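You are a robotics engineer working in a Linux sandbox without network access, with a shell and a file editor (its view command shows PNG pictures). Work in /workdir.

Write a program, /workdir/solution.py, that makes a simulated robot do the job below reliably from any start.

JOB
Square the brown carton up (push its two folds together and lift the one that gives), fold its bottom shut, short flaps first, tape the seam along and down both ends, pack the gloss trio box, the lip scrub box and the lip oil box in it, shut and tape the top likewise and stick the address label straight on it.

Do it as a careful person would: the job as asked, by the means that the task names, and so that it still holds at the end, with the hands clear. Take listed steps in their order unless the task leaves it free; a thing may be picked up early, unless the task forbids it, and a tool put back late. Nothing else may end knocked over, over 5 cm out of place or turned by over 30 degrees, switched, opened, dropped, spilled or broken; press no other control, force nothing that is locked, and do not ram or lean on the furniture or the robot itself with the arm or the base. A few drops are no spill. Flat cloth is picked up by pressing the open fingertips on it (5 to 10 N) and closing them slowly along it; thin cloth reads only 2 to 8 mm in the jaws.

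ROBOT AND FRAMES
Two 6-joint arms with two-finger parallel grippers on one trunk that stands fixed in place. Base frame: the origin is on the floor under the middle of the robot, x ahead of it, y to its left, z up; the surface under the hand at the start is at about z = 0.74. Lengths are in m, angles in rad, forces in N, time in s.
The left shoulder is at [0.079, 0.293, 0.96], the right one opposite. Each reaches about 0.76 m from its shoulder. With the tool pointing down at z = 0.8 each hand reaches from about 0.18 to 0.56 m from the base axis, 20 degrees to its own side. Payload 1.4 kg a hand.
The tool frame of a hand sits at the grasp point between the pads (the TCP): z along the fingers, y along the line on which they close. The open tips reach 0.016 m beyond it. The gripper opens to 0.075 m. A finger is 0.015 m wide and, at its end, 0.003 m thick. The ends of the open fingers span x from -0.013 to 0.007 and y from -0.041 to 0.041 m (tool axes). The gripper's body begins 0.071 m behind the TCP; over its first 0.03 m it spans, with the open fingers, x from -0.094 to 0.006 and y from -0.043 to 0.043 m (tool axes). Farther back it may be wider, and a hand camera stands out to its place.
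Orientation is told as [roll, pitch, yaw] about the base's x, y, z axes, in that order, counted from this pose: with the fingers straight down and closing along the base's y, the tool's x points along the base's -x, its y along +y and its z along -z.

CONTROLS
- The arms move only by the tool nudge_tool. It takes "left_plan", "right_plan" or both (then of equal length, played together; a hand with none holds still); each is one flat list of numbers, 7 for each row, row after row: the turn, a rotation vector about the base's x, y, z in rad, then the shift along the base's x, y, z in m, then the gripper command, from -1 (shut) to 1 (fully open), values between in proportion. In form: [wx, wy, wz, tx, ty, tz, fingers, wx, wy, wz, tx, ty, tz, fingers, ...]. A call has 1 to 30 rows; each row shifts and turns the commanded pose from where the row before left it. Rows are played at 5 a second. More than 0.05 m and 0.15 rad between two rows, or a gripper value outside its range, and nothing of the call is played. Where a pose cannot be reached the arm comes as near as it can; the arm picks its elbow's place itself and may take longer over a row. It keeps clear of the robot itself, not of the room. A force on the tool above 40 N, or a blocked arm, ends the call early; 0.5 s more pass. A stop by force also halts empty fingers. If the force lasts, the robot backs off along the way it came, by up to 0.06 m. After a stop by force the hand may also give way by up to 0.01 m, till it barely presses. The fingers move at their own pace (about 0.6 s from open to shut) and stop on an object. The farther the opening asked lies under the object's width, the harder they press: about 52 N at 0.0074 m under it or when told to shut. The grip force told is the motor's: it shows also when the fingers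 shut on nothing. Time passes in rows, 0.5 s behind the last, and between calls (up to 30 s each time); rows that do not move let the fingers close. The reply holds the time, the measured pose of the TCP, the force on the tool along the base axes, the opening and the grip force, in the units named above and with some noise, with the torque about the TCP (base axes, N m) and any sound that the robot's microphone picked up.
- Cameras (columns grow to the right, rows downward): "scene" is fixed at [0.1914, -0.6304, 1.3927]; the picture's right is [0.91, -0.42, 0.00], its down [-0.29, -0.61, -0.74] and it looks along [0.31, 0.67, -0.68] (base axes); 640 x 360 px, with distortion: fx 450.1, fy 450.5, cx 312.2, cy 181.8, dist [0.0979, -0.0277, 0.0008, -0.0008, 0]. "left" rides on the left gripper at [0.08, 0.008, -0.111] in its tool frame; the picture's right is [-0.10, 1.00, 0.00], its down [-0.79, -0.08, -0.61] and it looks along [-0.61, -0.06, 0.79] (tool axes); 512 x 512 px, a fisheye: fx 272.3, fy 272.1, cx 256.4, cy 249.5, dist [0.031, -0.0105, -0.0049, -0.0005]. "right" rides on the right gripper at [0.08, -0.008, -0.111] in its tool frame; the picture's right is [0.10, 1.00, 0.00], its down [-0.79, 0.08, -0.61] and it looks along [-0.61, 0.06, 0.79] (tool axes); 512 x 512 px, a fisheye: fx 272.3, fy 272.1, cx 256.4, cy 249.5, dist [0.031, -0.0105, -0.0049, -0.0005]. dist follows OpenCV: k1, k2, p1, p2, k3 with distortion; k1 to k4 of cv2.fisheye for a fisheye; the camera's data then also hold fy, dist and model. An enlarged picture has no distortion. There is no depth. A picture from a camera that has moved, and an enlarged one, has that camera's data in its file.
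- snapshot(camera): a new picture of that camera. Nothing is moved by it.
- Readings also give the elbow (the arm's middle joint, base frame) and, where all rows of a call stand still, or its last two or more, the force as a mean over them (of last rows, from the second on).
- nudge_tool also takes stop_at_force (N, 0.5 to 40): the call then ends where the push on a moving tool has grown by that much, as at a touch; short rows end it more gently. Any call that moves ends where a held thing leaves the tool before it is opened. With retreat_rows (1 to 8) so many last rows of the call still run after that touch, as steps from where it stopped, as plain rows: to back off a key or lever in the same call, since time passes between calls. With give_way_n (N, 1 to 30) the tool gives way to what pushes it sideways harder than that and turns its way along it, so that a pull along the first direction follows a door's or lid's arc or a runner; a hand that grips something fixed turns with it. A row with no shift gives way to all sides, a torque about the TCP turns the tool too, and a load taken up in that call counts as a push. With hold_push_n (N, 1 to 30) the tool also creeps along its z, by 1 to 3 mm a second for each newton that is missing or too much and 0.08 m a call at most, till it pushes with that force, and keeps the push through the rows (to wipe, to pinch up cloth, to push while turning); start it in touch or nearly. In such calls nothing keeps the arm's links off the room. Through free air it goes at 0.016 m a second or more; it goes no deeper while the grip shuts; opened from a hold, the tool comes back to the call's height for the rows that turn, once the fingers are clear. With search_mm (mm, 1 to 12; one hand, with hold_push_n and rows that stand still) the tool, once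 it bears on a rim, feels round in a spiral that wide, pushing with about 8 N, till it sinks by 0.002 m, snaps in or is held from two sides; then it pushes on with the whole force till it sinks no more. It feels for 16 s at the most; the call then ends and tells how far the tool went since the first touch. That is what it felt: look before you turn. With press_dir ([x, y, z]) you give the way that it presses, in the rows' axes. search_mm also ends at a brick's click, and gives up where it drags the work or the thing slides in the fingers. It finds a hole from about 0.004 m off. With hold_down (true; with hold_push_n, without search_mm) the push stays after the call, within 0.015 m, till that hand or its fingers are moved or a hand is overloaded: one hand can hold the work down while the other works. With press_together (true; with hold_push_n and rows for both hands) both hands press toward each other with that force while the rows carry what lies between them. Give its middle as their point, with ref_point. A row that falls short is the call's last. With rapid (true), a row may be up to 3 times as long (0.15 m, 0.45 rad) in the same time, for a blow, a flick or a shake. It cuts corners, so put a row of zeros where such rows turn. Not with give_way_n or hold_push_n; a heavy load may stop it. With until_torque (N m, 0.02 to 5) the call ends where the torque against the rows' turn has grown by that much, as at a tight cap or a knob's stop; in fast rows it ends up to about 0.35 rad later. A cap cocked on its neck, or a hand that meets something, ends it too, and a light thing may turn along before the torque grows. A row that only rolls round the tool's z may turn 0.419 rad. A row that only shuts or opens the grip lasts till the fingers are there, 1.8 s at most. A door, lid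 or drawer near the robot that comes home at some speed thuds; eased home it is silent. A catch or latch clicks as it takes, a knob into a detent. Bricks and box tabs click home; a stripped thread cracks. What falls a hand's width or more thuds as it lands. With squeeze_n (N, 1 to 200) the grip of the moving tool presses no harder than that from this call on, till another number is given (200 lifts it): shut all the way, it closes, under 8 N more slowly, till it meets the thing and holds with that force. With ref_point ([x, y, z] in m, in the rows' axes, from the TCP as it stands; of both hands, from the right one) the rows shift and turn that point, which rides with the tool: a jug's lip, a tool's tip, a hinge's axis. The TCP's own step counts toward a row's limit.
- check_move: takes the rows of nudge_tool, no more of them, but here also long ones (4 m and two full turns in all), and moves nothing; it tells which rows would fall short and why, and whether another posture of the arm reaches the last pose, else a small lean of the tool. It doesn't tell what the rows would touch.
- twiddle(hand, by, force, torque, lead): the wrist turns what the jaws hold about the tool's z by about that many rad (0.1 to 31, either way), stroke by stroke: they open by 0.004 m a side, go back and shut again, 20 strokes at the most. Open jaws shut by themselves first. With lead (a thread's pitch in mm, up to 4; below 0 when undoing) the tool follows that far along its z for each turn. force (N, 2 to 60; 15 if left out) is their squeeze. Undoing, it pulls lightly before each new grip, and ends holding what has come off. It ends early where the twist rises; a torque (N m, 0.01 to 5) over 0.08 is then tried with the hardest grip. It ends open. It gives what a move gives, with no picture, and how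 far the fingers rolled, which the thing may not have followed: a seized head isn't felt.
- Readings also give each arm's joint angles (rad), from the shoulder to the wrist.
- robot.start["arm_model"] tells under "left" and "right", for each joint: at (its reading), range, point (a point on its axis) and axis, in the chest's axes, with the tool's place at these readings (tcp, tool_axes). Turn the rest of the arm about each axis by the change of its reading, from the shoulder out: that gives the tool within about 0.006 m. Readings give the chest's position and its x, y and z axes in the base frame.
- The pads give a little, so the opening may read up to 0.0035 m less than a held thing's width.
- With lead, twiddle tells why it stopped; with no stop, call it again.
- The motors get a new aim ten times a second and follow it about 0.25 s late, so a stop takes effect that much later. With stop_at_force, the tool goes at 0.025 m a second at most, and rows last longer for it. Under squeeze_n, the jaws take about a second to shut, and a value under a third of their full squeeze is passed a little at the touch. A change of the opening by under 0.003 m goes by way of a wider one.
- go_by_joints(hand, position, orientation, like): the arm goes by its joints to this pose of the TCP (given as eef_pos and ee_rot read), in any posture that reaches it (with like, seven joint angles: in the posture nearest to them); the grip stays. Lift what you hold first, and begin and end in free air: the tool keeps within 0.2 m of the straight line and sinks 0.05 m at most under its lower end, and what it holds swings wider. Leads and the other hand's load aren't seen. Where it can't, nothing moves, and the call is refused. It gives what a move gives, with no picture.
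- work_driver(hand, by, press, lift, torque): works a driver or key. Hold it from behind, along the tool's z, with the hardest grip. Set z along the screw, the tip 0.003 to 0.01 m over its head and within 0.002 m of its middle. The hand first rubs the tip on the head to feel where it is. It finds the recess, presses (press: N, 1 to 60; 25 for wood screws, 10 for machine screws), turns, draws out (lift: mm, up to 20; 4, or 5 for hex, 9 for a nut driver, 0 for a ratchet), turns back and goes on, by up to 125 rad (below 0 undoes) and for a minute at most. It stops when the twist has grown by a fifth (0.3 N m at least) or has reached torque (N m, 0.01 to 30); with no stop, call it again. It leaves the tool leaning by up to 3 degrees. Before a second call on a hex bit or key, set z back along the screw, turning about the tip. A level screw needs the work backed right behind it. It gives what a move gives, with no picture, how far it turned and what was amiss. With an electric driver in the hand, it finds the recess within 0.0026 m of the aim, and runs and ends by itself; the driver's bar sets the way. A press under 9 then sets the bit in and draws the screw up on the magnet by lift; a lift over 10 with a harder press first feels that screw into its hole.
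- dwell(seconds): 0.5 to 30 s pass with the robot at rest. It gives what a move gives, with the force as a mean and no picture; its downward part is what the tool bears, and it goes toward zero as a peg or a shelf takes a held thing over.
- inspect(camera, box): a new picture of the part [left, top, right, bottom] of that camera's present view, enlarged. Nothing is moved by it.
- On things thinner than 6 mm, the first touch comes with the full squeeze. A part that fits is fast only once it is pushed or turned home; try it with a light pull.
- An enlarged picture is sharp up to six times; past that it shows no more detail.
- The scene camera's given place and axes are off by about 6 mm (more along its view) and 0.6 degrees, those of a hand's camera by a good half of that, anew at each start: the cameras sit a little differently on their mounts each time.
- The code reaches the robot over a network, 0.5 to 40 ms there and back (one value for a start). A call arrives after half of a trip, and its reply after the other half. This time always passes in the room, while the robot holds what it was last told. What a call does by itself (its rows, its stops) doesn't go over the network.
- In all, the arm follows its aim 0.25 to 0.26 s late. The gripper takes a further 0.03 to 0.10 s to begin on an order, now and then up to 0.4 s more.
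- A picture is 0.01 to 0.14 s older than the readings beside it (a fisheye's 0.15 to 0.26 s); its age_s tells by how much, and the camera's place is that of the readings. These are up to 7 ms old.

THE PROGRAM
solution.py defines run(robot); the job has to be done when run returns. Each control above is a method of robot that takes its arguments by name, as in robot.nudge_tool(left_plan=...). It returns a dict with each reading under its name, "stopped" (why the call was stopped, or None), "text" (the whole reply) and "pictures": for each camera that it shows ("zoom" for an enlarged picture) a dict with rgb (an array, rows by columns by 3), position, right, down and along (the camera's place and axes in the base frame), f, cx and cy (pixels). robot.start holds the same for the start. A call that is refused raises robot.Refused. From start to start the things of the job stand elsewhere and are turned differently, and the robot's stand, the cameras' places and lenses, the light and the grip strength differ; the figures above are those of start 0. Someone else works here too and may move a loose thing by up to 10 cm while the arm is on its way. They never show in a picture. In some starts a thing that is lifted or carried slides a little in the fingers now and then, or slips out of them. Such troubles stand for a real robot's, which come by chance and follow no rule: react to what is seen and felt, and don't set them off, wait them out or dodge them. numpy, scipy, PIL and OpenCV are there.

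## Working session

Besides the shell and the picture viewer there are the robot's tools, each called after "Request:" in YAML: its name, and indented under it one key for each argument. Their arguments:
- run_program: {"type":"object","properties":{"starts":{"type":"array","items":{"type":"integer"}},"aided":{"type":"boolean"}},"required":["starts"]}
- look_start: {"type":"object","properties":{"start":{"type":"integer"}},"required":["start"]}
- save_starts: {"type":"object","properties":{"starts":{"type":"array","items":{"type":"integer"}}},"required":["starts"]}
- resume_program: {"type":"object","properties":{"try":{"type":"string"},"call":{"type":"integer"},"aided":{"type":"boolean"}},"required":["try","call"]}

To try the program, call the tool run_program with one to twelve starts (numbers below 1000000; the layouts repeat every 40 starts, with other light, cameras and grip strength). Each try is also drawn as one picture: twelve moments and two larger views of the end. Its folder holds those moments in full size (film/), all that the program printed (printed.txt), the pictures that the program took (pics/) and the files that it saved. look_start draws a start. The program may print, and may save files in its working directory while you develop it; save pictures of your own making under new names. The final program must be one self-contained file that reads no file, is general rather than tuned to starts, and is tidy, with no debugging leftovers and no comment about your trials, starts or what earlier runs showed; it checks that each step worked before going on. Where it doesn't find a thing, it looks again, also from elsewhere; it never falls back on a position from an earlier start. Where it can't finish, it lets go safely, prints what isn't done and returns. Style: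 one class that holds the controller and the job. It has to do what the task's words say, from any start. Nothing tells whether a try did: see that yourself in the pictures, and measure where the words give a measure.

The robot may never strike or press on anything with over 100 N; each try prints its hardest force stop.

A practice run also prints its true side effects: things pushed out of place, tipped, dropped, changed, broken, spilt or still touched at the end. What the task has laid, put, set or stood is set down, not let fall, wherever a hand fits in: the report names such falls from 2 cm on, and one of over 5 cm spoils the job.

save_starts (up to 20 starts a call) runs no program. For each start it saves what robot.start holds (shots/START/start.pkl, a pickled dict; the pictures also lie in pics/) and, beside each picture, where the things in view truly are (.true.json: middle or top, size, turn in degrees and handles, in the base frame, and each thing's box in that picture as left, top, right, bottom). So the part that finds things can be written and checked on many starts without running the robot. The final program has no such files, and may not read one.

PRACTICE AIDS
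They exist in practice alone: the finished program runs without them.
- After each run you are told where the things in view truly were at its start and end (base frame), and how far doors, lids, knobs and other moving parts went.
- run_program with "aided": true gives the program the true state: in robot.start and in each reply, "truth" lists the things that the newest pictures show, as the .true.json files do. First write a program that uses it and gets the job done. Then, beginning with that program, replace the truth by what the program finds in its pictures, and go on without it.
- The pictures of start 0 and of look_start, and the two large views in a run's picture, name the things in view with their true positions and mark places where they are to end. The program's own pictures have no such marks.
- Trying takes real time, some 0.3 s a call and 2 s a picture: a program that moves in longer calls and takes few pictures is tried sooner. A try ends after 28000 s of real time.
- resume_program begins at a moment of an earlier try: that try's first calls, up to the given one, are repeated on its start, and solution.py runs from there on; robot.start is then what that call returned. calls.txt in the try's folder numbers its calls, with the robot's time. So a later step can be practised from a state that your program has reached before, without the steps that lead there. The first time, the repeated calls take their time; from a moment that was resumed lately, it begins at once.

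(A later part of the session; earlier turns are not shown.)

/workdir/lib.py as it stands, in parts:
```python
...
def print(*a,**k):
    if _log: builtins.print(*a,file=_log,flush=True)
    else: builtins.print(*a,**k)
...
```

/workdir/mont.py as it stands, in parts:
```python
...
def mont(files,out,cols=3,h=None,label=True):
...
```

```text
truly, parts that move: brown carton left bottom flap turns from 90 (shut) to 0 (open) degrees: 0 at the start, 0 to 150.1 on the way, 89.7 at the end; brown carton front bottom flap turns from 90 (shut) to 0 (open) degrees: 0 at the start, -1.6 to 90.6 on the way, 90 at the end; brown carton left wall turns from 90 (shut) to 0 (open) degrees: 2 at the start, 2 to 135 on the way, 89.8 at the end; brown carton back bottom flap turns from 90 (shut) to 0 (open) degrees: 0 at the start, -4.8 to 90.6 on the way, 90 at the end; brown carton back wall turns from 90 (shut) to 0 (open) degrees: 178 at the start, 45 to 178 on the way, 90.2 at the end; brown carton left top flap turns from 90 (shut) to 0 (open) degrees: 0 at the start, -0.3 to 156 on the way, 94.6 at the end; brown carton right bottom flap turns from 90 (shut) to 0 (open) degrees: -0 at the start, -0 to 155.2 on the way, 89.7 at the end; brown carton front top flap turns from 90 (shut) to 0 (open) degrees: 0 at the start, -29.8 to 90.6 on the way, 90.5 at the end

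start 569: the program ran to its end; ended at 2444 s after 1142 calls; force stops 0; side effects: none; picture: runs/067_start569/film.png
truly, at the start (base frame, m): brown carton middle [0.405, -0.193, 0.742], turned -106.0 degrees; gloss trio box middle [0.393, 0.04, 0.753], turned -165.0 degrees; brown carton inside top [0.362, -0.181, 0.823], turned -106.0 degrees; lip scrub box middle [0.708, 0.058, 0.76], turned -84.0 degrees; lip oil box middle [0.542, 0.107, 0.756], turned -148.0 degrees; address label middle [0.63, -0.117, 0.815], turned -135.0 degrees; brown carton left bottom flap middle [0.329, -0.14, 0.748], turned to 0.0 degrees (shut 90.0, open 0.0); brown carton front bottom flap middle [0.317, -0.168, 0.742], turned to 0.0 degrees (shut 90.0, open 0.0); brown carton left wall middle [0.413, -0.164, 0.748], turned to 2.0 degrees (shut 90.0, open 0.0); brown carton back bottom flap middle [0.273, -0.322, 0.751], turned to 0.0 degrees (shut 90.0, open 0.0); brown carton back wall middle [0.361, -0.347, 0.751], turned to 178.0 degrees (shut 90.0, open 0.0); brown carton left top flap middle [0.497, -0.188, 0.748], turned to 0.0 degrees (shut 90.0, open 0.0); brown carton front top flap middle [0.493, -0.218, 0.742], turned to 0.0 degrees (shut 90.0, open 0.0); brown carton back top flap middle [0.449, -0.372, 0.751], turned to 0.0 degrees (shut 90.0, open 0.0); label feeder middle [0.648, -0.136, 0.777], turned -135.0 degrees; carton leaflet middle [0.554, -0.551, 0.873], turned -134.0 degrees
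truly, at the end (base frame, m): brown carton middle [0.314, -0.177, 0.792], turned 153.0 degrees; address label middle [0.365, -0.079, 0.845], turned -117.0 degrees; brown carton front top flap middle [0.333, -0.14, 0.843], turned to 90.2 degrees (shut 90.0, open 0.0); brown carton left top flap middle [0.414, -0.137, 0.839], turned to 90.3 degrees (shut 90.0, open 0.0); carton leaflet middle [0.554, -0.551, 0.873], turned -134.0 degrees; brown carton left wall middle [0.45, -0.155, 0.792], turned to 89.0 degrees (shut 90.0, open 0.0); red tape gun middle [0.049, -0.549, 0.769], turned -31.0 degrees; brown carton right top flap middle [0.288, -0.07, 0.839], turned to 90.0 degrees (shut 90.0, open 0.0); brown carton front bottom flap middle [0.333, -0.14, 0.742], turned to 90.0 degrees (shut 90.0, open 0.0); brown carton back top flap middle [0.369, -0.066, 0.843], turned to 90.3 degrees (shut 90.0, open 0.0); brown carton back wall middle [0.388, -0.03, 0.792], turned to 91.0 degrees (shut 90.0, open 0.0); brown carton right wall middle [0.252, -0.052, 0.792], turned to 89.0 degrees (shut 90.0, open 0.0)
truly, parts that move: brown carton left bottom flap turns from 90 (shut) to 0 (open) degrees: 0 at the start, 0 to 151.9 on the way, 89.7 at the end; brown carton front bottom flap turns from 90 (shut) to 0 (open) degrees: 0 at the start, -2.1 to 90.6 on the way, 90 at the end; brown carton left wall turns from 90 (shut) to 0 (open) degrees: 2 at the start, 2 to 130.8 on the way, 89 at the end; brown carton back bottom flap turns from 90 (shut) to 0 (open) degrees: 0 at the start, -4.2 to 90.5 on the way, 90 at the end; brown carton back wall turns from 90 (shut) to 0 (open) degrees: 178 at the start, 49.2 to 178 on the way, 91 at the end; brown carton left top flap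 turns from 90 (shut) to 0 (open) degrees: 0 at the start, 0 to 148.8 on the way, 90.3 at the end; brown carton front top flap turns from 90 (shut) to 0 (open) degrees: 0 at the start, -35.9 to 90.4 on the way, 90.2 at the end; brown carton back top flap turns from 90 (shut) to 0 (open) degrees: 0 at the start, -31.5 to 90.4 on the way, 90.3 at the end
Trying to pack the lip scrub box: a move was stopped (stopped in row 3 (left hand): the arm was blocked; the commanded pose is now the measured one).
Trying to pack the lip scrub box: the hands find no way to lead the carton.
Trying to pack the lip scrub box: the hand does not get to the flap.
Trying to pack the lip oil box: the lip oil box meets something on its way down.
Trying to pack the lip oil box: the lip oil box meets something on its way down.
Trying to pack the lip oil box: the lip oil box meets something on its way down.
Trying to pack the lip oil box: the lip oil box meets something on its way down.

start 570: the program ran to its end; ended at 1536 s after 732 calls; force stops 0; side effects: none; picture: runs/067_start570/film.png
truly, at the start (base frame, m): brown carton middle [0.389, -0.069, 0.742], turned -89.0 degrees; gloss trio box middle [0.301, 0.168, 0.753], turned -110.0 degrees; brown carton inside top [0.345, -0.07, 0.823], turned -89.0 degrees; lip scrub box middle [0.567, 0.395, 0.76], turned 128.0 degrees; lip oil box middle [0.407, 0.194, 0.756], turned -104.0 degrees; address label middle [0.583, 0.23, 0.815], turned -104.0 degrees; brown carton left bottom flap middle [0.301, -0.04, 0.748], turned to 0.0 degrees (shut 90.0, open 0.0); brown carton front bottom flap middle [0.298, -0.071, 0.742], turned to 0.0 degrees (shut 90.0, open 0.0); brown carton left wall middle [0.389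, -0.039, 0.748], turned to 2.0 degrees (shut 90.0, open 0.0); brown carton back bottom flap middle [0.301, -0.23, 0.751], turned to 0.0 degrees (shut 90.0, open 0.0); brown carton left top flap middle [0.476, -0.037, 0.748], turned to 0.0 degrees (shut 90.0, open 0.0); brown carton back wall middle [0.392, -0.229, 0.751], turned to 178.0 degrees (shut 90.0, open 0.0); brown carton front top flap middle [0.481, -0.067, 0.742], turned to 0.0 degrees (shut 90.0, open 0.0); brown carton right bottom flap middle [0.306, -0.261, 0.745], turned to -0.0 degrees (shut 90.0, open 0.0); brown carton right wall middle [0.393, -0.259, 0.745], turned to 2.0 degrees (shut 90.0, open 0.0); brown carton back top flap middle [0.484, -0.227, 0.751], turned to 0.0 degrees (shut 90.0, open 0.0)
truly, at the end (base frame, m): brown carton middle [0.378, -0.106, 0.792], turned 149.0 degrees; address label middle [0.435, -0.008, 0.845], turned -121.0 degrees; red tape gun middle [0.434, -0.486, 0.769], turned 1.0 degrees; brown carton right top flap middle [0.358, 0.004, 0.839], turned to 90.4 degrees (shut 90.0, open 0.0); brown carton right wall middle [0.323, 0.024, 0.792], turned to 87.6 degrees (shut 90.0, open 0.0); brown carton back top flap middle [0.437, 0.002, 0.843], turned to 90.3 degrees (shut 90.0, open 0.0); brown carton back wall middle [0.458, 0.037, 0.792], turned to 92.4 degrees (shut 90.0, open 0.0); brown carton front top flap middle [0.399, -0.071, 0.843], turned to 90.2 degrees (shut 90.0, open 0.0); label feeder middle [0.608, 0.224, 0.777], turned -104.0 degrees; brown carton left top flap middle [0.478, -0.073, 0.839], turned to 90.3 degrees (shut 90.0, open 0.0); brown carton left wall middle [0.514, -0.093, 0.792], turned to 87.6 degrees (shut 90.0, open 0.0); brown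 carton front bottom flap middle [0.399, -0.071, 0.742], turned to 90.0 degrees (shut 90.0, open 0.0)
truly, parts that move: brown carton left bottom flap turns from 90 (shut) to 0 (open) degrees: 0 at the start, -0.1 to 154.6 on the way, 89.7 at the end; brown carton front bottom flap turns from 90 (shut) to 0 (open) degrees: 0 at the start, -1.6 to 90.4 on the way, 90 at the end; brown carton left wall turns from 90 (shut) to 0 (open) degrees: 2 at the start, 2 to 130.5 on the way, 87.6 at the end; brown carton back bottom flap turns from 90 (shut) to 0 (open) degrees: 0 at the start, -5.7 to 90.4 on the way, 90 at the end; brown carton left top flap turns from 90 (shut) to 0 (open) degrees: 0 at the start, -0.2 to 149 on the way, 90.3 at the end; brown carton back wall turns from 90 (shut) to 0 (open) degrees: 178 at the start, 49.5 to 178 on the way, 92.4 at the end; brown carton front top flap turns from 90 (shut) to 0 (open) degrees: 0 at the start, -34.4 to 90.3 on the way, 90.2 at the end; brown carton right bottom flap turns from 90 (shut) to 0 (open) degrees: -0 at the start, -0 to 155.4 on the way, 89.7 at the end

start 571: the program ran to its end; ended at 1703 s after 807 calls; force stops 0; side effects: none; picture: runs/067_start571/film.png
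truly, at the start (base frame, m): gloss trio box middle [0.366, -0.014, 0.753], turned -43.0 degrees; brown carton inside top [0.431, -0.224, 0.823], turned -119.0 degrees; lip scrub box middle [0.389, 0.259, 0.76], turned 33.0 degrees; lip oil box middle [0.551, 0.024, 0.756], turned 43.0 degrees; address label middle [0.634, 0.184, 0.815], turned -109.0 degrees; brown carton back bottom flap middle [0.313, -0.342, 0.751], turned to 0.0 degrees (shut 90.0, open 0.0); brown carton front bottom flap middle [0.39, -0.201, 0.742], turned to 0.0 degrees (shut 90.0, open 0.0); brown carton left bottom flap middle [0.408, -0.177, 0.748], turned to 0.0 degrees (shut 90.0, open 0.0); brown carton right bottom flap middle [0.302, -0.37, 0.745], turned to -0.0 degrees (shut 90.0, open 0.0); brown carton back wall middle [0.393, -0.385, 0.751], turned to 178.0 degrees (shut 90.0, open 0.0); brown carton left wall middle [0.484, -0.219, 0.748], turned to 2.0 degrees (shut 90.0, open 0.0); brown carton right wall middle [0.379, -0.412, 0.745], turned to 2.0 degrees (shut 90.0, open 0.0); brown carton back top flap middle [0.473, -0.429, 0.751], turned to 0.0 degrees (shut 90.0, open 0.0); brown carton front top flap middle [0.55, -0.289, 0.742], turned to 0.0 degrees (shut 90.0, open 0.0); brown carton left top flap middle [0.561, -0.261, 0.748], turned to 0.0 degrees (shut 90.0, open 0.0); brown carton right top flap middle [0.456, -0.454, 0.745], turned to -0.0 degrees (shut 90.0, open 0.0)
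truly, at the end (base frame, m): brown carton middle [0.392, -0.12, 0.792], turned 150.0 degrees; address label middle [0.444, -0.019, 0.845], turned -120.0 degrees; brown carton right wall middle [0.334, 0.009, 0.792], turned to 87.6 degrees (shut 90.0, open 0.0); red tape gun middle [0.476, -0.556, 0.769], turned -9.0 degrees; brown carton back top flap middle [0.449, -0.01, 0.843], turned to 90.3 degrees (shut 90.0, open 0.0); brown carton back wall middle [0.469, 0.025, 0.792], turned to 92.4 degrees (shut 90.0, open 0.0); brown carton front top flap middle [0.413, -0.085, 0.843], turned to 90.2 degrees (shut 90.0, open 0.0); brown carton left top flap middle [0.491, -0.085, 0.838], turned to 92.3 degrees (shut 90.0, open 0.0); brown carton back bottom flap middle [0.449, -0.01, 0.742], turned to 90.0 degrees (shut 90.0, open 0.0); label feeder middle [0.659, 0.176, 0.777], turned -109.0 degrees; brown carton front bottom flap middle [0.413, -0.085, 0.742], turned to 90.0 degrees (shut 90.0, open 0.0); brown carton left wall middle [0.527, -0.104, 0.792], turned to 87.6 degrees (shut 90.0, open 0.0)
truly, parts that move: brown carton back bottom flap turns from 90 (shut) to 0 (open) degrees: 0 at the start, -4.7 to 90.4 on the way, 90 at the end; brown carton front bottom flap turns from 90 (shut) to 0 (open) degrees: 0 at the start, -0.7 to 90.4 on the way, 90 at the end; brown carton left bottom flap turns from 90 (shut) to 0 (open) degrees: 0 at the start, 0 to 156.8 on the way, 89.7 at the end; brown carton right bottom flap turns from 90 (shut) to 0 (open) degrees: -0 at the start, -0 to 158.1 on the way, 89.7 at the end; brown carton back wall turns from 90 (shut) to 0 (open) degrees: 178 at the start, 48 to 178 on the way, 92.4 at the end; brown carton left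 wall turns from 90 (shut) to 0 (open) degrees: 2 at the start, 2 to 132 on the way, 87.6 at the end; brown carton right wall turns from 90 (shut) to 0 (open) degrees: 2 at the start, 2 to 132 on the way, 87.6 at the end; brown carton back top flap turns from 90 (shut) to 0 (open) degrees: 0 at the start, -28.8 to 90.3 on the way, 90.3 at the end

start 572: the program ran to its end; ended at 1567 s after 743 calls; force stops 0; side effects: none; picture: runs/067_start572/film.png
truly, at the start (base frame, m): gloss trio box middle [0.253, -0.016, 0.753], turned -151.0 degrees; brown carton inside top [0.426, -0.106, 0.823], turned -125.0 degrees; lip scrub box middle [0.378, 0.294, 0.76], turned 49.0 degrees; lip oil box middle [0.533, 0.29, 0.756], turned 59.0 degrees; address label middle [0.537, 0.074, 0.815], turned -78.0 degrees; brown carton front bottom flap middle [0.388, -0.079, 0.742], turned to 0.0 degrees (shut 90.0, open 0.0); brown carton back bottom flap middle [0.296, -0.21, 0.751], turned to 0.0 degrees (shut 90.0, open 0.0); brown carton left bottom flap middle [0.408, -0.056, 0.748], turned to 0.0 degrees (shut 90.0, open 0.0); brown carton right bottom flap middle [0.282, -0.237, 0.745], turned to -0.0 degrees (shut 90.0, open 0.0); brown carton back wall middle [0.371, -0.262, 0.751], turned to 178.0 degrees (shut 90.0, open 0.0); brown carton left wall middle [0.48, -0.106, 0.748], turned to 2.0 degrees (shut 90.0, open 0.0); brown carton front top flap middle [0.538, -0.183, 0.742], turned to 0.0 degrees (shut 90.0, open 0.0); brown carton left top flap middle [0.552, -0.156, 0.748], turned to 0.0 degrees (shut 90.0, open 0.0); brown carton back top flap middle [0.446, -0.314, 0.751], turned to 0.0 degrees (shut 90.0, open 0.0); label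 feeder middle [0.563, 0.08, 0.777], turned -78.0 degrees
truly, at the end (base frame, m): brown carton middle [0.373, -0.253, 0.792], turned 147.0 degrees; address label middle [0.432, -0.151, 0.845], turned -123.0 degrees; brown carton front top flap middle [0.395, -0.219, 0.843], turned to 90.3 degrees (shut 90.0, open 0.0); brown carton left top flap middle [0.475, -0.222, 0.836], turned to 94.5 degrees (shut 90.0, open 0.0); red tape gun middle [0.413, -0.562, 0.769], turned 5.0 degrees; brown carton right top flap middle [0.356, -0.144, 0.837], turned to 92.3 degrees (shut 90.0, open 0.0); brown carton back top flap middle [0.436, -0.147, 0.843], turned to 90.4 degrees (shut 90.0, open 0.0); brown carton left wall middle [0.51, -0.243, 0.792], turned to 88.4 degrees (shut 90.0, open 0.0); brown carton right wall middle [0.321, -0.122, 0.792], turned to 88.4 degrees (shut 90.0, open 0.0); label feeder middle [0.563, 0.08, 0.777], turned -78.0 degrees; brown carton back bottom flap middle [0.436, -0.147, 0.742], turned to 90.0 degrees (shut 90.0, open 0.0); brown carton back wall middle [0.457, -0.113, 0.792], turned to 91.6 degrees (shut 90.0, open 0.0)
truly, parts that move: brown carton front bottom flap turns from 90 (shut) to 0 (open) degrees: 0 at the start, 0 to 90.6 on the way, 90 at the end; brown carton back bottom flap turns from 90 (shut) to 0 (open) degrees: 0 at the start, -5.4 to 90.5 on the way, 90 at the end; brown carton left bottom flap turns from 90 (shut) to 0 (open) degrees: 0 at the start, 0 to 159.1 on the way, 89.7 at the end; brown carton right bottom flap turns from 90 (shut) to 0 (open) degrees: -0 at the start, -0 to 155.6 on the way, 89.7 at the end; brown carton back wall turns from 90 (shut) to 0 (open) degrees: 178 at the start, 45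 to 178 on the way, 91.6 at the end; brown carton left wall turns from 90 (shut) to 0 (open) degrees: 2 at the start, 2 to 135 on the way, 88.4 at the end; brown carton front top flap turns from 90 (shut) to 0 (open) degrees: 0 at the start, -29.6 to 90.5 on the way, 90.3 at the end; brown carton left top flap turns from 90 (shut) to 0 (open) degrees: 0 at the start, -0.7 to 155.9 on the way, 94.5 at the end

start 573: the program ran to its end; ended at 1673 s after 784 calls; force stops 0; side effects: none; picture: runs/067_start573/film.png
truly, at the start (base frame, m): brown carton middle [0.342, -0.084, 0.742], turned -121.0 degrees; gloss trio box middle [0.215, 0.161, 0.753], turned 165.0 degrees; brown carton inside top [0.303, -0.061, 0.823], turned -121.0 degrees; lip scrub box middle [0.456, 0.367, 0.76], turned -174.0 degrees; lip oil box middle [0.311, 0.344, 0.756], turned 140.0 degrees; address label middle [0.489, 0.168, 0.815], turned -117.0 degrees; brown carton left wall middle [0.357, -0.058, 0.748], turned to 2.0 degrees (shut 90.0, open 0.0); brown carton left bottom flap middle [0.282, -0.013, 0.748], turned to 0.0 degrees (shut 90.0, open 0.0); brown carton front bottom flap middle [0.263, -0.037, 0.742], turned to 0.0 degrees (shut 90.0, open 0.0); brown carton left top flap middle [0.432, -0.103, 0.748], turned to 0.0 degrees (shut 90.0, open 0.0); brown carton front top flap middle [0.42, -0.131, 0.742], turned to 0.0 degrees (shut 90.0, open 0.0); brown carton back wall middle [0.26, -0.221, 0.751], turned to 178.0 degrees (shut 90.0, open 0.0); brown carton back bottom flap middle [0.181, -0.174, 0.751], turned to 0.0 degrees (shut 90.0, open 0.0); brown carton back top flap middle [0.338, -0.268, 0.751], turned to 0.0 degrees (shut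 90.0, open 0.0); label feeder middle [0.513, 0.156, 0.777], turned -117.0 degrees; brown carton right wall middle [0.244, -0.247, 0.745], turned to 2.0 degrees (shut 90.0, open 0.0)
truly, at the end (base frame, m): brown carton middle [0.378, -0.153, 0.792], turned 147.0 degrees; address label middle [0.437, -0.057, 0.845], turned -123.0 degrees; red tape gun middle [0.345, -0.472, 0.769], turned -5.0 degrees; label feeder middle [0.513, 0.156, 0.777], turned -117.0 degrees; brown carton front top flap middle [0.4, -0.119, 0.843], turned to 90.2 degrees (shut 90.0, open 0.0); brown carton right top flap middle [0.363, -0.047, 0.839], turned to 90.2 degrees (shut 90.0, open 0.0); brown carton right wall middle [0.329, -0.024, 0.792], turned to 90.3 degrees (shut 90.0, open 0.0); brown carton left top flap middle [0.483, -0.123, 0.838], turned to 91.4 degrees (shut 90.0, open 0.0); brown carton back top flap middle [0.446, -0.05, 0.843], turned to 90.3 degrees (shut 90.0, open 0.0); brown carton back wall middle [0.468, -0.016, 0.792], turned to 89.7 degrees (shut 90.0, open 0.0); brown carton left wall middle [0.517, -0.145, 0.792], turned to 90.3 degrees (shut 90.0, open 0.0); brown carton front bottom flap middle [0.4, -0.119, 0.742], turned to 90.0 degrees (shut 90.0, open 0.0)
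truly, parts that move: brown carton left wall turns from 90 (shut) to 0 (open) degrees: 2 at the start, 2 to 135 on the way, 90.3 at the end; brown carton left bottom flap turns from 90 (shut) to 0 (open) degrees: 0 at the start, 0 to 149 on the way, 89.7 at the end; brown carton front bottom flap turns from 90 (shut) to 0 (open) degrees: 0 at the start, -27.5 to 90.5 on the way, 90 at the end; brown carton left top flap turns from 90 (shut) to 0 (open) degrees: 0 at the start, 0 to 150.8 on the way, 91.4 at the end; brown carton front top flap turns from 90 (shut) to 0 (open) degrees: 0 at the start, -32.6 to 90.4 on the way, 90.2 at the end; brown carton back wall turns from 90 (shut) to 0 (open) degrees: 178 at the start, 45 to 178 on the way, 89.7 at the end; brown carton back bottom flap turns from 90 (shut) to 0 (open) degrees: 0 at the start, -25.7 to 90.6 on the way, 90 at the end; brown carton back top flap turns from 90 (shut) to 0 (open) degrees: 0 at the start, -29.4 to 90.4 on the way, 90.3 at the end

start 574: the program ran to its end; ended at 1693 s after 808 calls; force stops 0; side effects: none; picture: runs/067_start574/film.png
truly, at the start (base frame, m): gloss trio box middle [0.375, 0.044, 0.753], turned 27.0 degrees; brown carton inside top [0.484, -0.18, 0.823], turned -121.0 degrees; lip scrub box middle [0.483, 0.262, 0.76], turned 103.0 degrees; lip oil box middle [0.364, 0.238, 0.756], turned -40.0 degrees; address label middle [0.628, 0.11, 0.815], turned -95.0 degrees; brown carton back bottom flap middle [0.362, -0.294, 0.751], turned to 0.0 degrees (shut 90.0, open 0.0); brown carton front bottom flap middle [0.444, -0.156, 0.742], turned to 0.0 degrees (shut 90.0, open 0.0); brown carton left bottom flap middle [0.462, -0.132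, 0.748], turned to 0.0 degrees (shut 90.0, open 0.0); brown carton right bottom flap middle [0.351, -0.322, 0.745], turned to -0.0 degrees (shut 90.0, open 0.0); brown carton back wall middle [0.441, -0.34, 0.751], turned to 178.0 degrees (shut 90.0, open 0.0); brown carton left wall middle [0.538, -0.176, 0.748], turned to 2.0 degrees (shut 90.0, open 0.0); brown carton back top flap middle [0.52, -0.386, 0.751], turned to 0.0 degrees (shut 90.0, open 0.0); brown carton front top flap middle [0.601, -0.249, 0.742], turned to 0.0 degrees (shut 90.0, open 0.0); brown carton left top flap middle [0.613, -0.221, 0.748], turned to 0.0 degrees (shut 90.0, open 0.0); red tape gun middle [0.475, -0.589, 0.769], turned 10.0 degrees
truly, at the end (base frame, m): brown carton middle [0.359, -0.143, 0.792], turned 146.0 degrees; address label middle [0.423, -0.043, 0.845], turned -123.0 degrees; brown carton front top flap middle [0.382, -0.109, 0.843], turned to 90.3 degrees (shut 90.0, open 0.0); brown carton right wall middle [0.312, -0.012, 0.792], turned to 89.5 degrees (shut 90.0, open 0.0); red tape gun middle [0.48, -0.585, 0.769], turned 10.0 degrees; brown carton back top flap middle [0.427, -0.04, 0.843], turned to 90.3 degrees (shut 90.0, open 0.0); brown carton left top flap middle [0.463, -0.115, 0.838], turned to 91.5 degrees (shut 90.0, open 0.0); brown carton back wall middle [0.45, -0.007, 0.792], turned to 90.5 degrees (shut 90.0, open 0.0); brown carton left wall middle [0.497, -0.137, 0.792], turned to 89.5 degrees (shut 90.0, open 0.0); brown carton front bottom flap middle [0.382, -0.109, 0.742], turned to 90.0 degrees (shut 90.0, open 0.0); label feeder middle [0.654, 0.108, 0.777], turned -94.0 degrees
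truly, parts that move: brown carton back bottom flap turns from 90 (shut) to 0 (open) degrees: 0 at the start, -2 to 90.6 on the way, 90 at the end; brown carton front bottom flap turns from 90 (shut) to 0 (open) degrees: 0 at the start, 0 to 90.6 on the way, 90 at the end; brown carton left bottom flap turns from 90 (shut) to 0 (open) degrees: 0 at the start, 0 to 153.9 on the way, 89.7 at the end; brown carton right bottom flap turns from 90 (shut) to 0 (open) degrees: -0 at the start, -0 to 154.2 on the way, 89.7 at the end; brown carton back wall turns from 90 (shut) to 0 (open) degrees: 178 at the start, 45 to 178 on the way, 90.5 at the end; brown carton left wall turns from 90 (shut) to 0 (open) degrees: 2 at the start, 2 to 135 on the way, 89.5 at the end; brown carton back top flap turns from 90 (shut) to 0 (open) degrees: 0 at the start, -26.2 to 90.5 on the way, 90.3 at the end; brown carton front top flap turns from 90 (shut) to 0 (open) degrees: 0 at the start, -31.4 to 90.5 on the way, 90.3 at the end
```

```bash
cd /workdir; cmp solution.py solution_067.py && echo same; ls runs/067_start565/film | head -20; ls runs/067_start565/pics/*.png | wc -l; ls runs/067_start565/pics/*.png | tail -14 | xargs -n1 basename | tr '\n' ' '; cat mont.py; grep -n "def steps" -A22 solution.py; grep -n "def label\|def stick" -A50 solution.py | tail -60
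```

```text
same
00_0s.png
01_56s.png
02_92s.png
03_176s.png
04_275s.png
05_399s.png
06_613s.png
07_794s.png
08_994s.png
09_1229s.png
10_1436s.png
11_1737s.png
111
754_left.png 757_right.png 761_right.png 764_right.png 772_right.png 826_left.png 830_right.png 833_left.png 836_right.png 839_right.png 842_right.png 856_right.png 861_left.png 888_right.png import sys, cv2, numpy as np
def mont(files,out,cols=3,h=None,label=True):
    ims=[cv2.imread(f) if isinstance(f,str) else f for f in files]
    if h: ims=[cv2.resize(i,(int(i.shape[1]*h/i.shape[0]),h),interpolation=cv2.INTER_AREA) for i in ims]
    H=max(i.shape[0] for i in ims); W=max(i.shape[1] for i in ims)
    rows=(len(ims)+cols-1)//cols
    o=np.zeros((rows*H,cols*W,3),np.uint8)
    for k,i in enumerate(ims):
        i=i.copy()
        if label and isinstance(files[k],str): cv2.putText(i,files[k].split('/')[-1][:-4],(4,16),0,0.5,(0,255,0),1)
        o[k//cols*H:k//cols*H+i.shape[0],k%cols*W:k%cols*W+i.shape[1]]=i
    cv2.imwrite(out,o)
if __name__=='__main__':
    mont(sys.argv[4:],sys.argv[1],int(sys.argv[2]),int(sys.argv[3]) or None)
2231:    def steps(self):
2232-        def shut(end):
2233-            return [(f"fold the {end}'s short flaps", self.fold_short_flaps),
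2234-                    (f"fold the {end}'s long flaps", self.fold_long_flaps), (f'tape the {end}', self.tape)]
2235-
2236-        return [('find the things', self.survey), ('make room', self.make_room), ('square the carton up', self.square),
2237-                ('stand the carton bottom up', self.stand_up), *shut('bottom'),
2238-                ('turn the carton over', self.turn_over),
2239-                *[(f'pack the {name}', partial(self.pack, name)) for name in BOXES], *shut('top'),
2240-                ('put the tape gun back', self.put_gun_back), ('stick the label on', self.label)]
2241-
2242-    def withdraw(self):
2243-        """Backs the hands off, puts back what they hold and brings them to rest."""
2244-        for h in HANDS:
2245-            with suppress(Trouble):
2246-                self.check_hold(h)
2247-            self.stay(h, -1 if self.held[h] else opening(self.width(h) + .012))
2248-            p, R = self.pose(h)[:2]
2249-            with suppress(Trouble):
2250-                self.jaws(h, self.target[h].grip)
2251-                if self.clearance(h, self.target[h].q, ignore=('arm',)) < .02:
2252-                    self.move({h: Way(p + EZ * .04 - R[:, 2] * .03, R)}, .06)
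2253-        for h in sorted(HANDS, key=lambda h: bool(self.held[h])):
2172:    def label(self):
2173-        """Takes the label off its feeder by the free end, lays it on the carton's top and presses it down."""
2174-        self.rest('right')
2175-        feeder = self.locate('label feeder', 'left')
2176-
2177-        def pinch(R, back, lift=0, grip=0):
2178-            return tip(feeder.c + feeder.R @ (LABEL.c - EY * (.043 + back)) + EZ * lift, feeder.R @ R, grip)
2179-
2180-        def lay(R, angle, lift=0):
2181-            edge = place.c + place.R[:, 0] * .057
2182-            return tip(edge + mix(-place.R[:, 0], EZ, angle) * .1 + EZ * lift, place.R @ yawed(-90) @ R, -1)
2183-
2184-        place = Box(self.carton.c + self.carton.R @ vec(0, .032, TOP), self.carton.R, THINGS['label'].half)
2185-        R = self.choose('left', [frame_zy(mix(EY, -EZ, pitch), EZ * k) for pitch in (27, 22, 33) for k in (1, -1)],
2186-                        lambda R: [pinch(R, .04), pinch(R, 0), pinch(R, 0, .09), lay(R, 42, .05), lay(R, 5)],
2187-                        ('label feeder', 'carton upper'))
2188-        self.go('left', pinch(R, .045))
2189-        self.move({'left': pinch(R, .03)}, .04)
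2190-        self.settle('left')
2191-        self.move({'left': [pinch(R, 0), pinch(R, -.002, .007, -.5)]}, .03)
2192-        self.jaws('left', -1)
2193-        self.move({'left': [pinch(R, -back, lift, -1) for back, lift in ((.003, .02), (.01, .05), (.02, .09), (0, .15))]}, .04)
2194-        self.move({'left': lay(R, 42, .06)}, .08, .4)
2195-        self.settle('left')
2196-        for angle, lift in ((42, .015), (36, 0), (20, 0), (5, 0)):
2197-            self.move({'left': lay(R, angle, lift)}, .03)
2198-            self.trim('left', [] if lift else [EZ])
2199-        u, f, _ = place.R.T
2200-        Q = self.choose('right', fan(f * .5 - u * .3 - EZ, f), lambda Q: [
2201-            poke(place.c + u * along + EZ * lift, Q, -EZ) for along, lift in ((.01, .04), (.01, 0), (.04, 0))], ('carton upper',))
2202-
2203-        def dab(along, across):
2204-            p = place.c + u * along + f * across
2205-            return [poke(p + EZ * .02, Q, -EZ), poke(p, Q, -EZ), poke(p, Q, -EZ, -EZ * 6)]
2206-
2207-        self.arrive('right', shifted(dab(.01, 0)[0], EZ * .02))
2208-        self.move({'right': dab(.01, 0)}, .04)
2209-        self.jaws('left', -.7)
2210-        self.move({'left': [shifted(self.wanted('left'), shift) for shift in (-u * .03, EZ * .04 - u * .06)]}, .03)
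2211-        self.rest('left')
2212-        last = dab(.01, 0)
2213-        for spot in ((.042, .02), (.042, -.02), (-.012, -.02), (-.012, .02), (-.043, .02), (-.043, -.02)):
2214-            self.move({'right': last[1::-1] + dab(*spot)}, .06, rest=2)
2215-            last = dab(*spot)
2216-        self.move({'right': last[1::-1] + [shifted(last[0], EZ * .03)]})
2217-        self.check_label(place)
2218-
2219-    def check_label(self, place):
2220-        self.room['label'] = place
2221-        for h in ('right', 'left', 'right'):
2222-            off = self.recognize('label', [self.look(h, corners(place), (0, 40), ['label'])])
```

View /workdir/runs/067_start566/film.png

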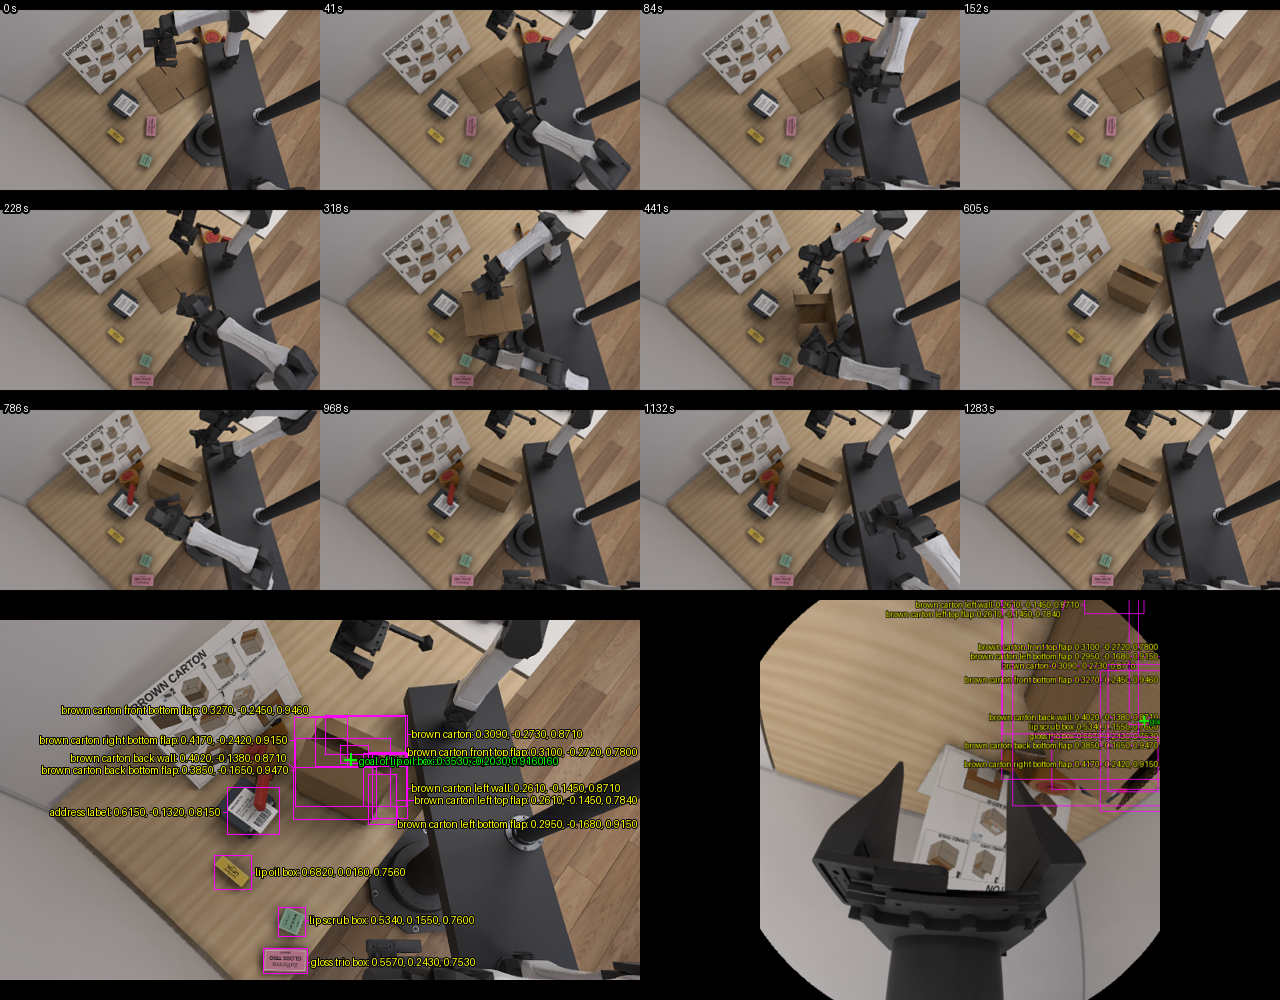

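View /workdir/runs/067_start564/film.png

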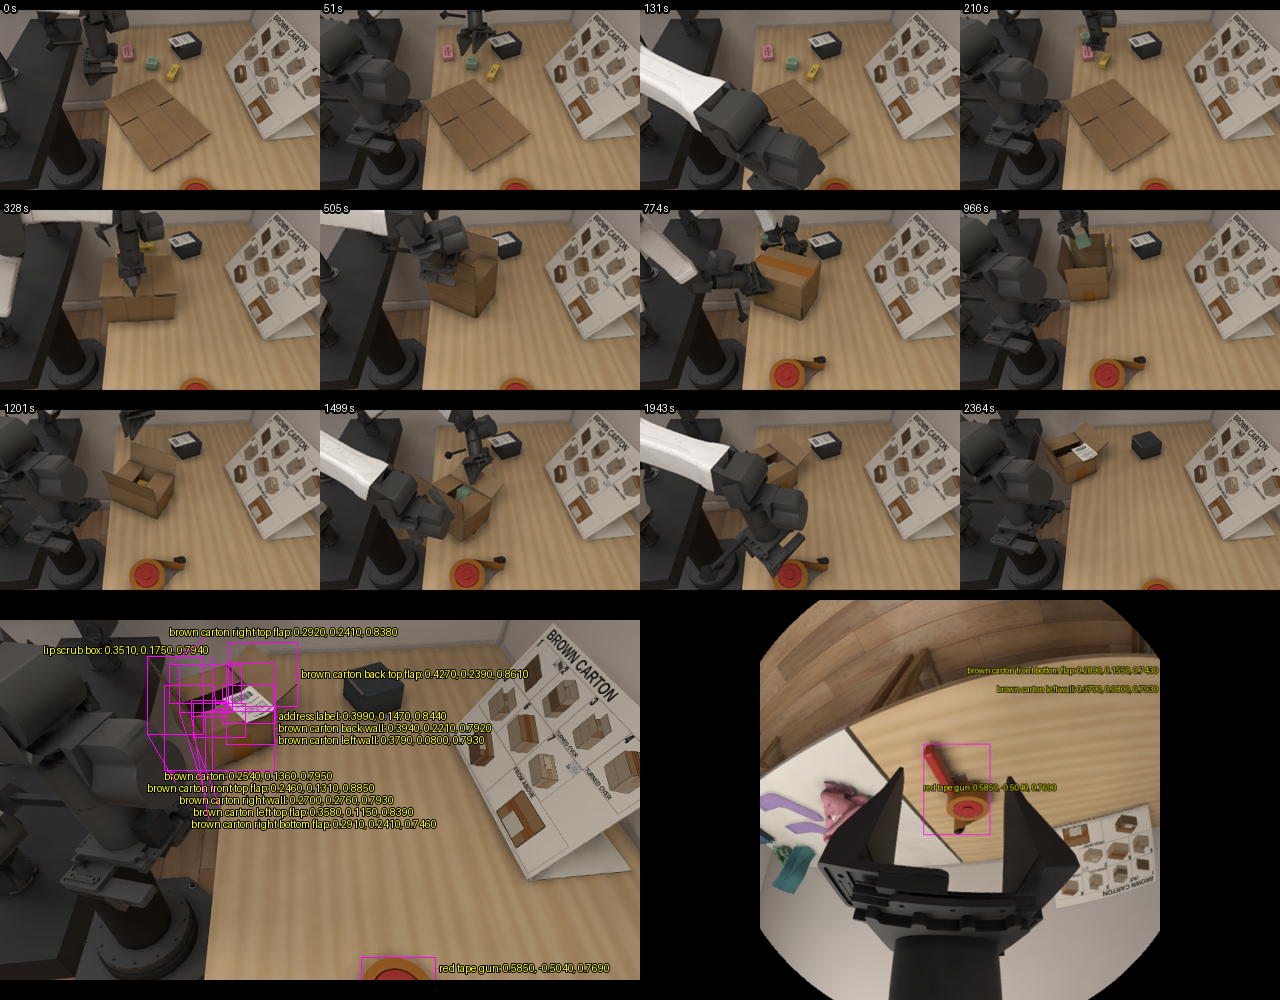

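View /workdir/runs/067_start569/film.png

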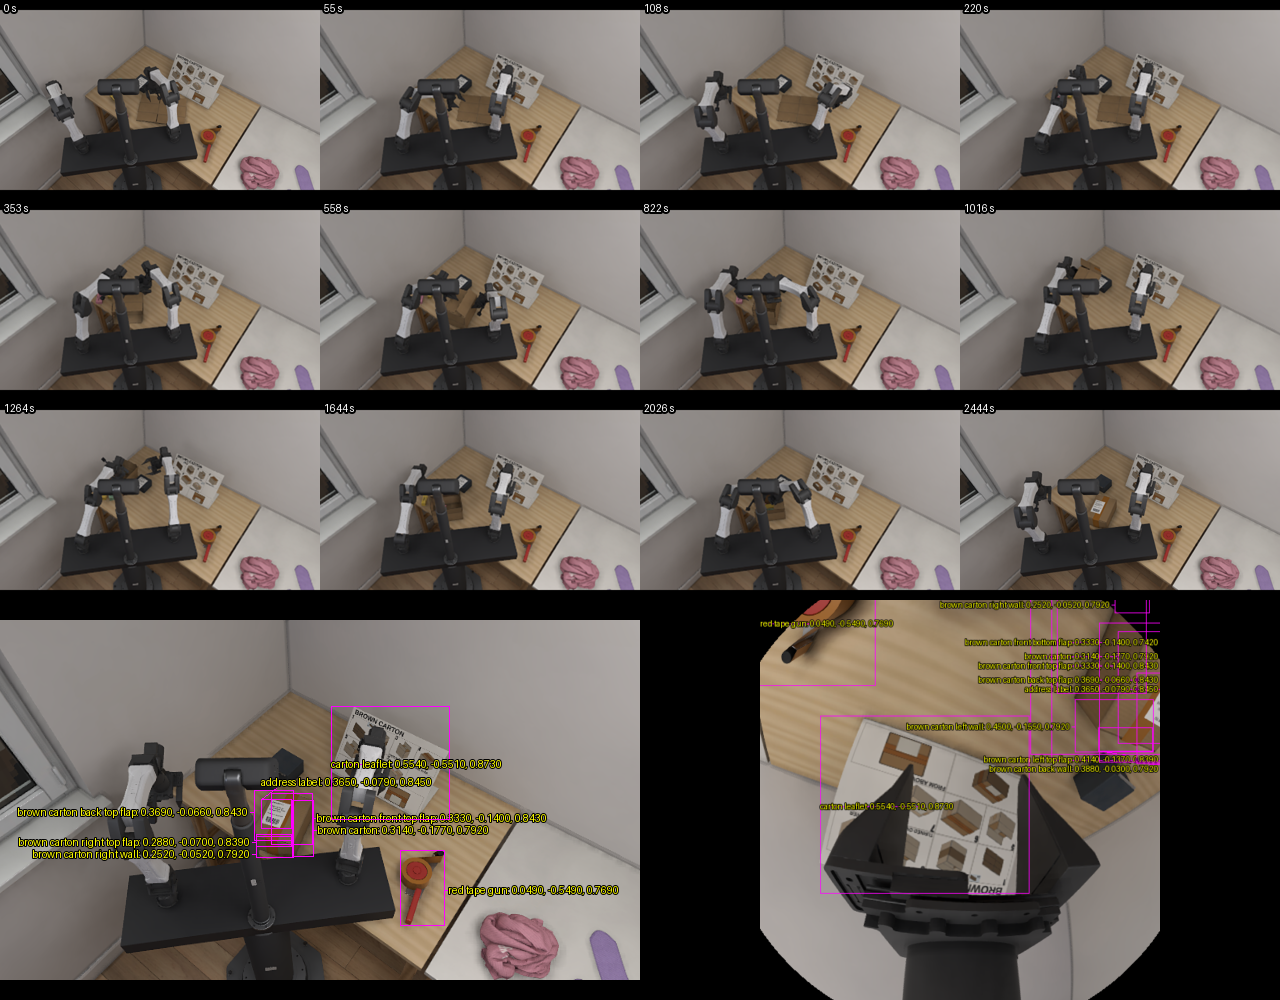

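```bash
cd /workdir; cat > vf.py <<'E'
import glob,cv2,numpy as np,json,sys
from mont import mont
def frac(im,lo,hi):
    return cv2.inRange(cv2.cvtColor(im,cv2.COLOR_BGR2HSV),lo,hi).mean()/255
rows=[]
for n in (563,565,567,568,569,570,571,572,573,574):
    fs=sorted([f for f in glob.glob(f'runs/067_start{n}/pics/*.png') if 'scene' not in f],key=lambda f:int(f.split('/')[-1].split('_')[0]))
    ims=[cv2.imread(f) for f in fs]
    red=np.array([frac(i,(0,150,60),(5,255,255))+frac(i,(174,150,60),(180,255,255)) for i in ims])*np.array(['right' in f for f in fs])
    g=sorted(np.argsort(-red)[:2])
    print(n,len(fs),g,np.sort(red)[::-1][:4].round(3),''.join(f.split('_')[-1][0] for f in fs[g[0]:]))
    yel=np.array([frac(i,(21,120,60),(32,255,255)) for i in ims])
    pick=[g[0]+3,g[0]+4,g[1]+3,g[1]+4,len(fs)-1]
    row=[]
    for k in pick:
        i=ims[k][20:400,60:440].copy(); i=np.clip(i*(125/np.median(i.max(2))),0,255).astype(np.uint8); cv2.putText(i,f'{n}:{k}',(4,22),0,.8,(0,255,0),2); row.append(i)
    rows.append(row)
mont(sum(rows[:5],[]),'v/a.png',5,300); mont(sum(rows[5:],[]),'v/b.png',5,300)
E
python3 vf.py
```

```text
563 98 [np.int64(51), np.int64(90)] [0.087 0.083 0.041 0.04 ] rlrlrlrlrlrlrlllrllllrlllllrllrlrlrlrrrrlrlrrlr
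565 110 [np.int64(95), np.int64(100)] [0.096 0.095 0.094 0.042] rlrrrrlrlrrrrlr
567 105 [np.int64(57), np.int64(95)] [0.098 0.09  0.038 0.038] rlrlrlrlrlrlrlllllrllllrllllrllrlrlrrrrlrlrrrrlr
568 99 [np.int64(49), np.int64(91)] [0.085 0.085 0.041 0.039] rlrlrlrlrlrlrlllllrllllrllllllrllrlrlrlrrrrlrlrrlr
569 168 [np.int64(55), np.int64(160)] [0.086 0.084 0.035 0.033] rlrlrlrlrlrlrlllllrllllrlrlrlrllllrlrlrllllrllllrllllllrlllllllrlrlllrlrlllrlrlllrlrlllrllrlrlrlrlrlrlrrrrlrlrrlr
570 101 [np.int64(53), np.int64(91)] [0.083 0.083 0.041 0.039] rlrlrlrlrlrlrlllrllllllrllllrllrlrlrrrrlrlrrrrlr
571 107 [np.int64(61), np.int64(97)] [0.091 0.09  0.089 0.046] rlrlrlrlrlrlrlllrllllrllllrllrlrlrrrrlrlrrrrlr
572 104 [np.int64(52), np.int64(94)] [0.095 0.093 0.038 0.037] rlrlrlrlrlrlrlrlrlllrllllrllllrllrlrlrlrrrrlrlrrrrlr
573 109 [np.int64(61), np.int64(99)] [0.096 0.092 0.042 0.042] rlrlrlrlrlrlrlllrllllrllllrllrlrlrlrrrrlrlrrrrlr
574 108 [np.int64(57), np.int64(93)] [0.087 0.086 0.083 0.046] rlrlrlrlrlrlrlllrllllrllllrllrlrlrrrrlrrrrlrlrrrrlr
```

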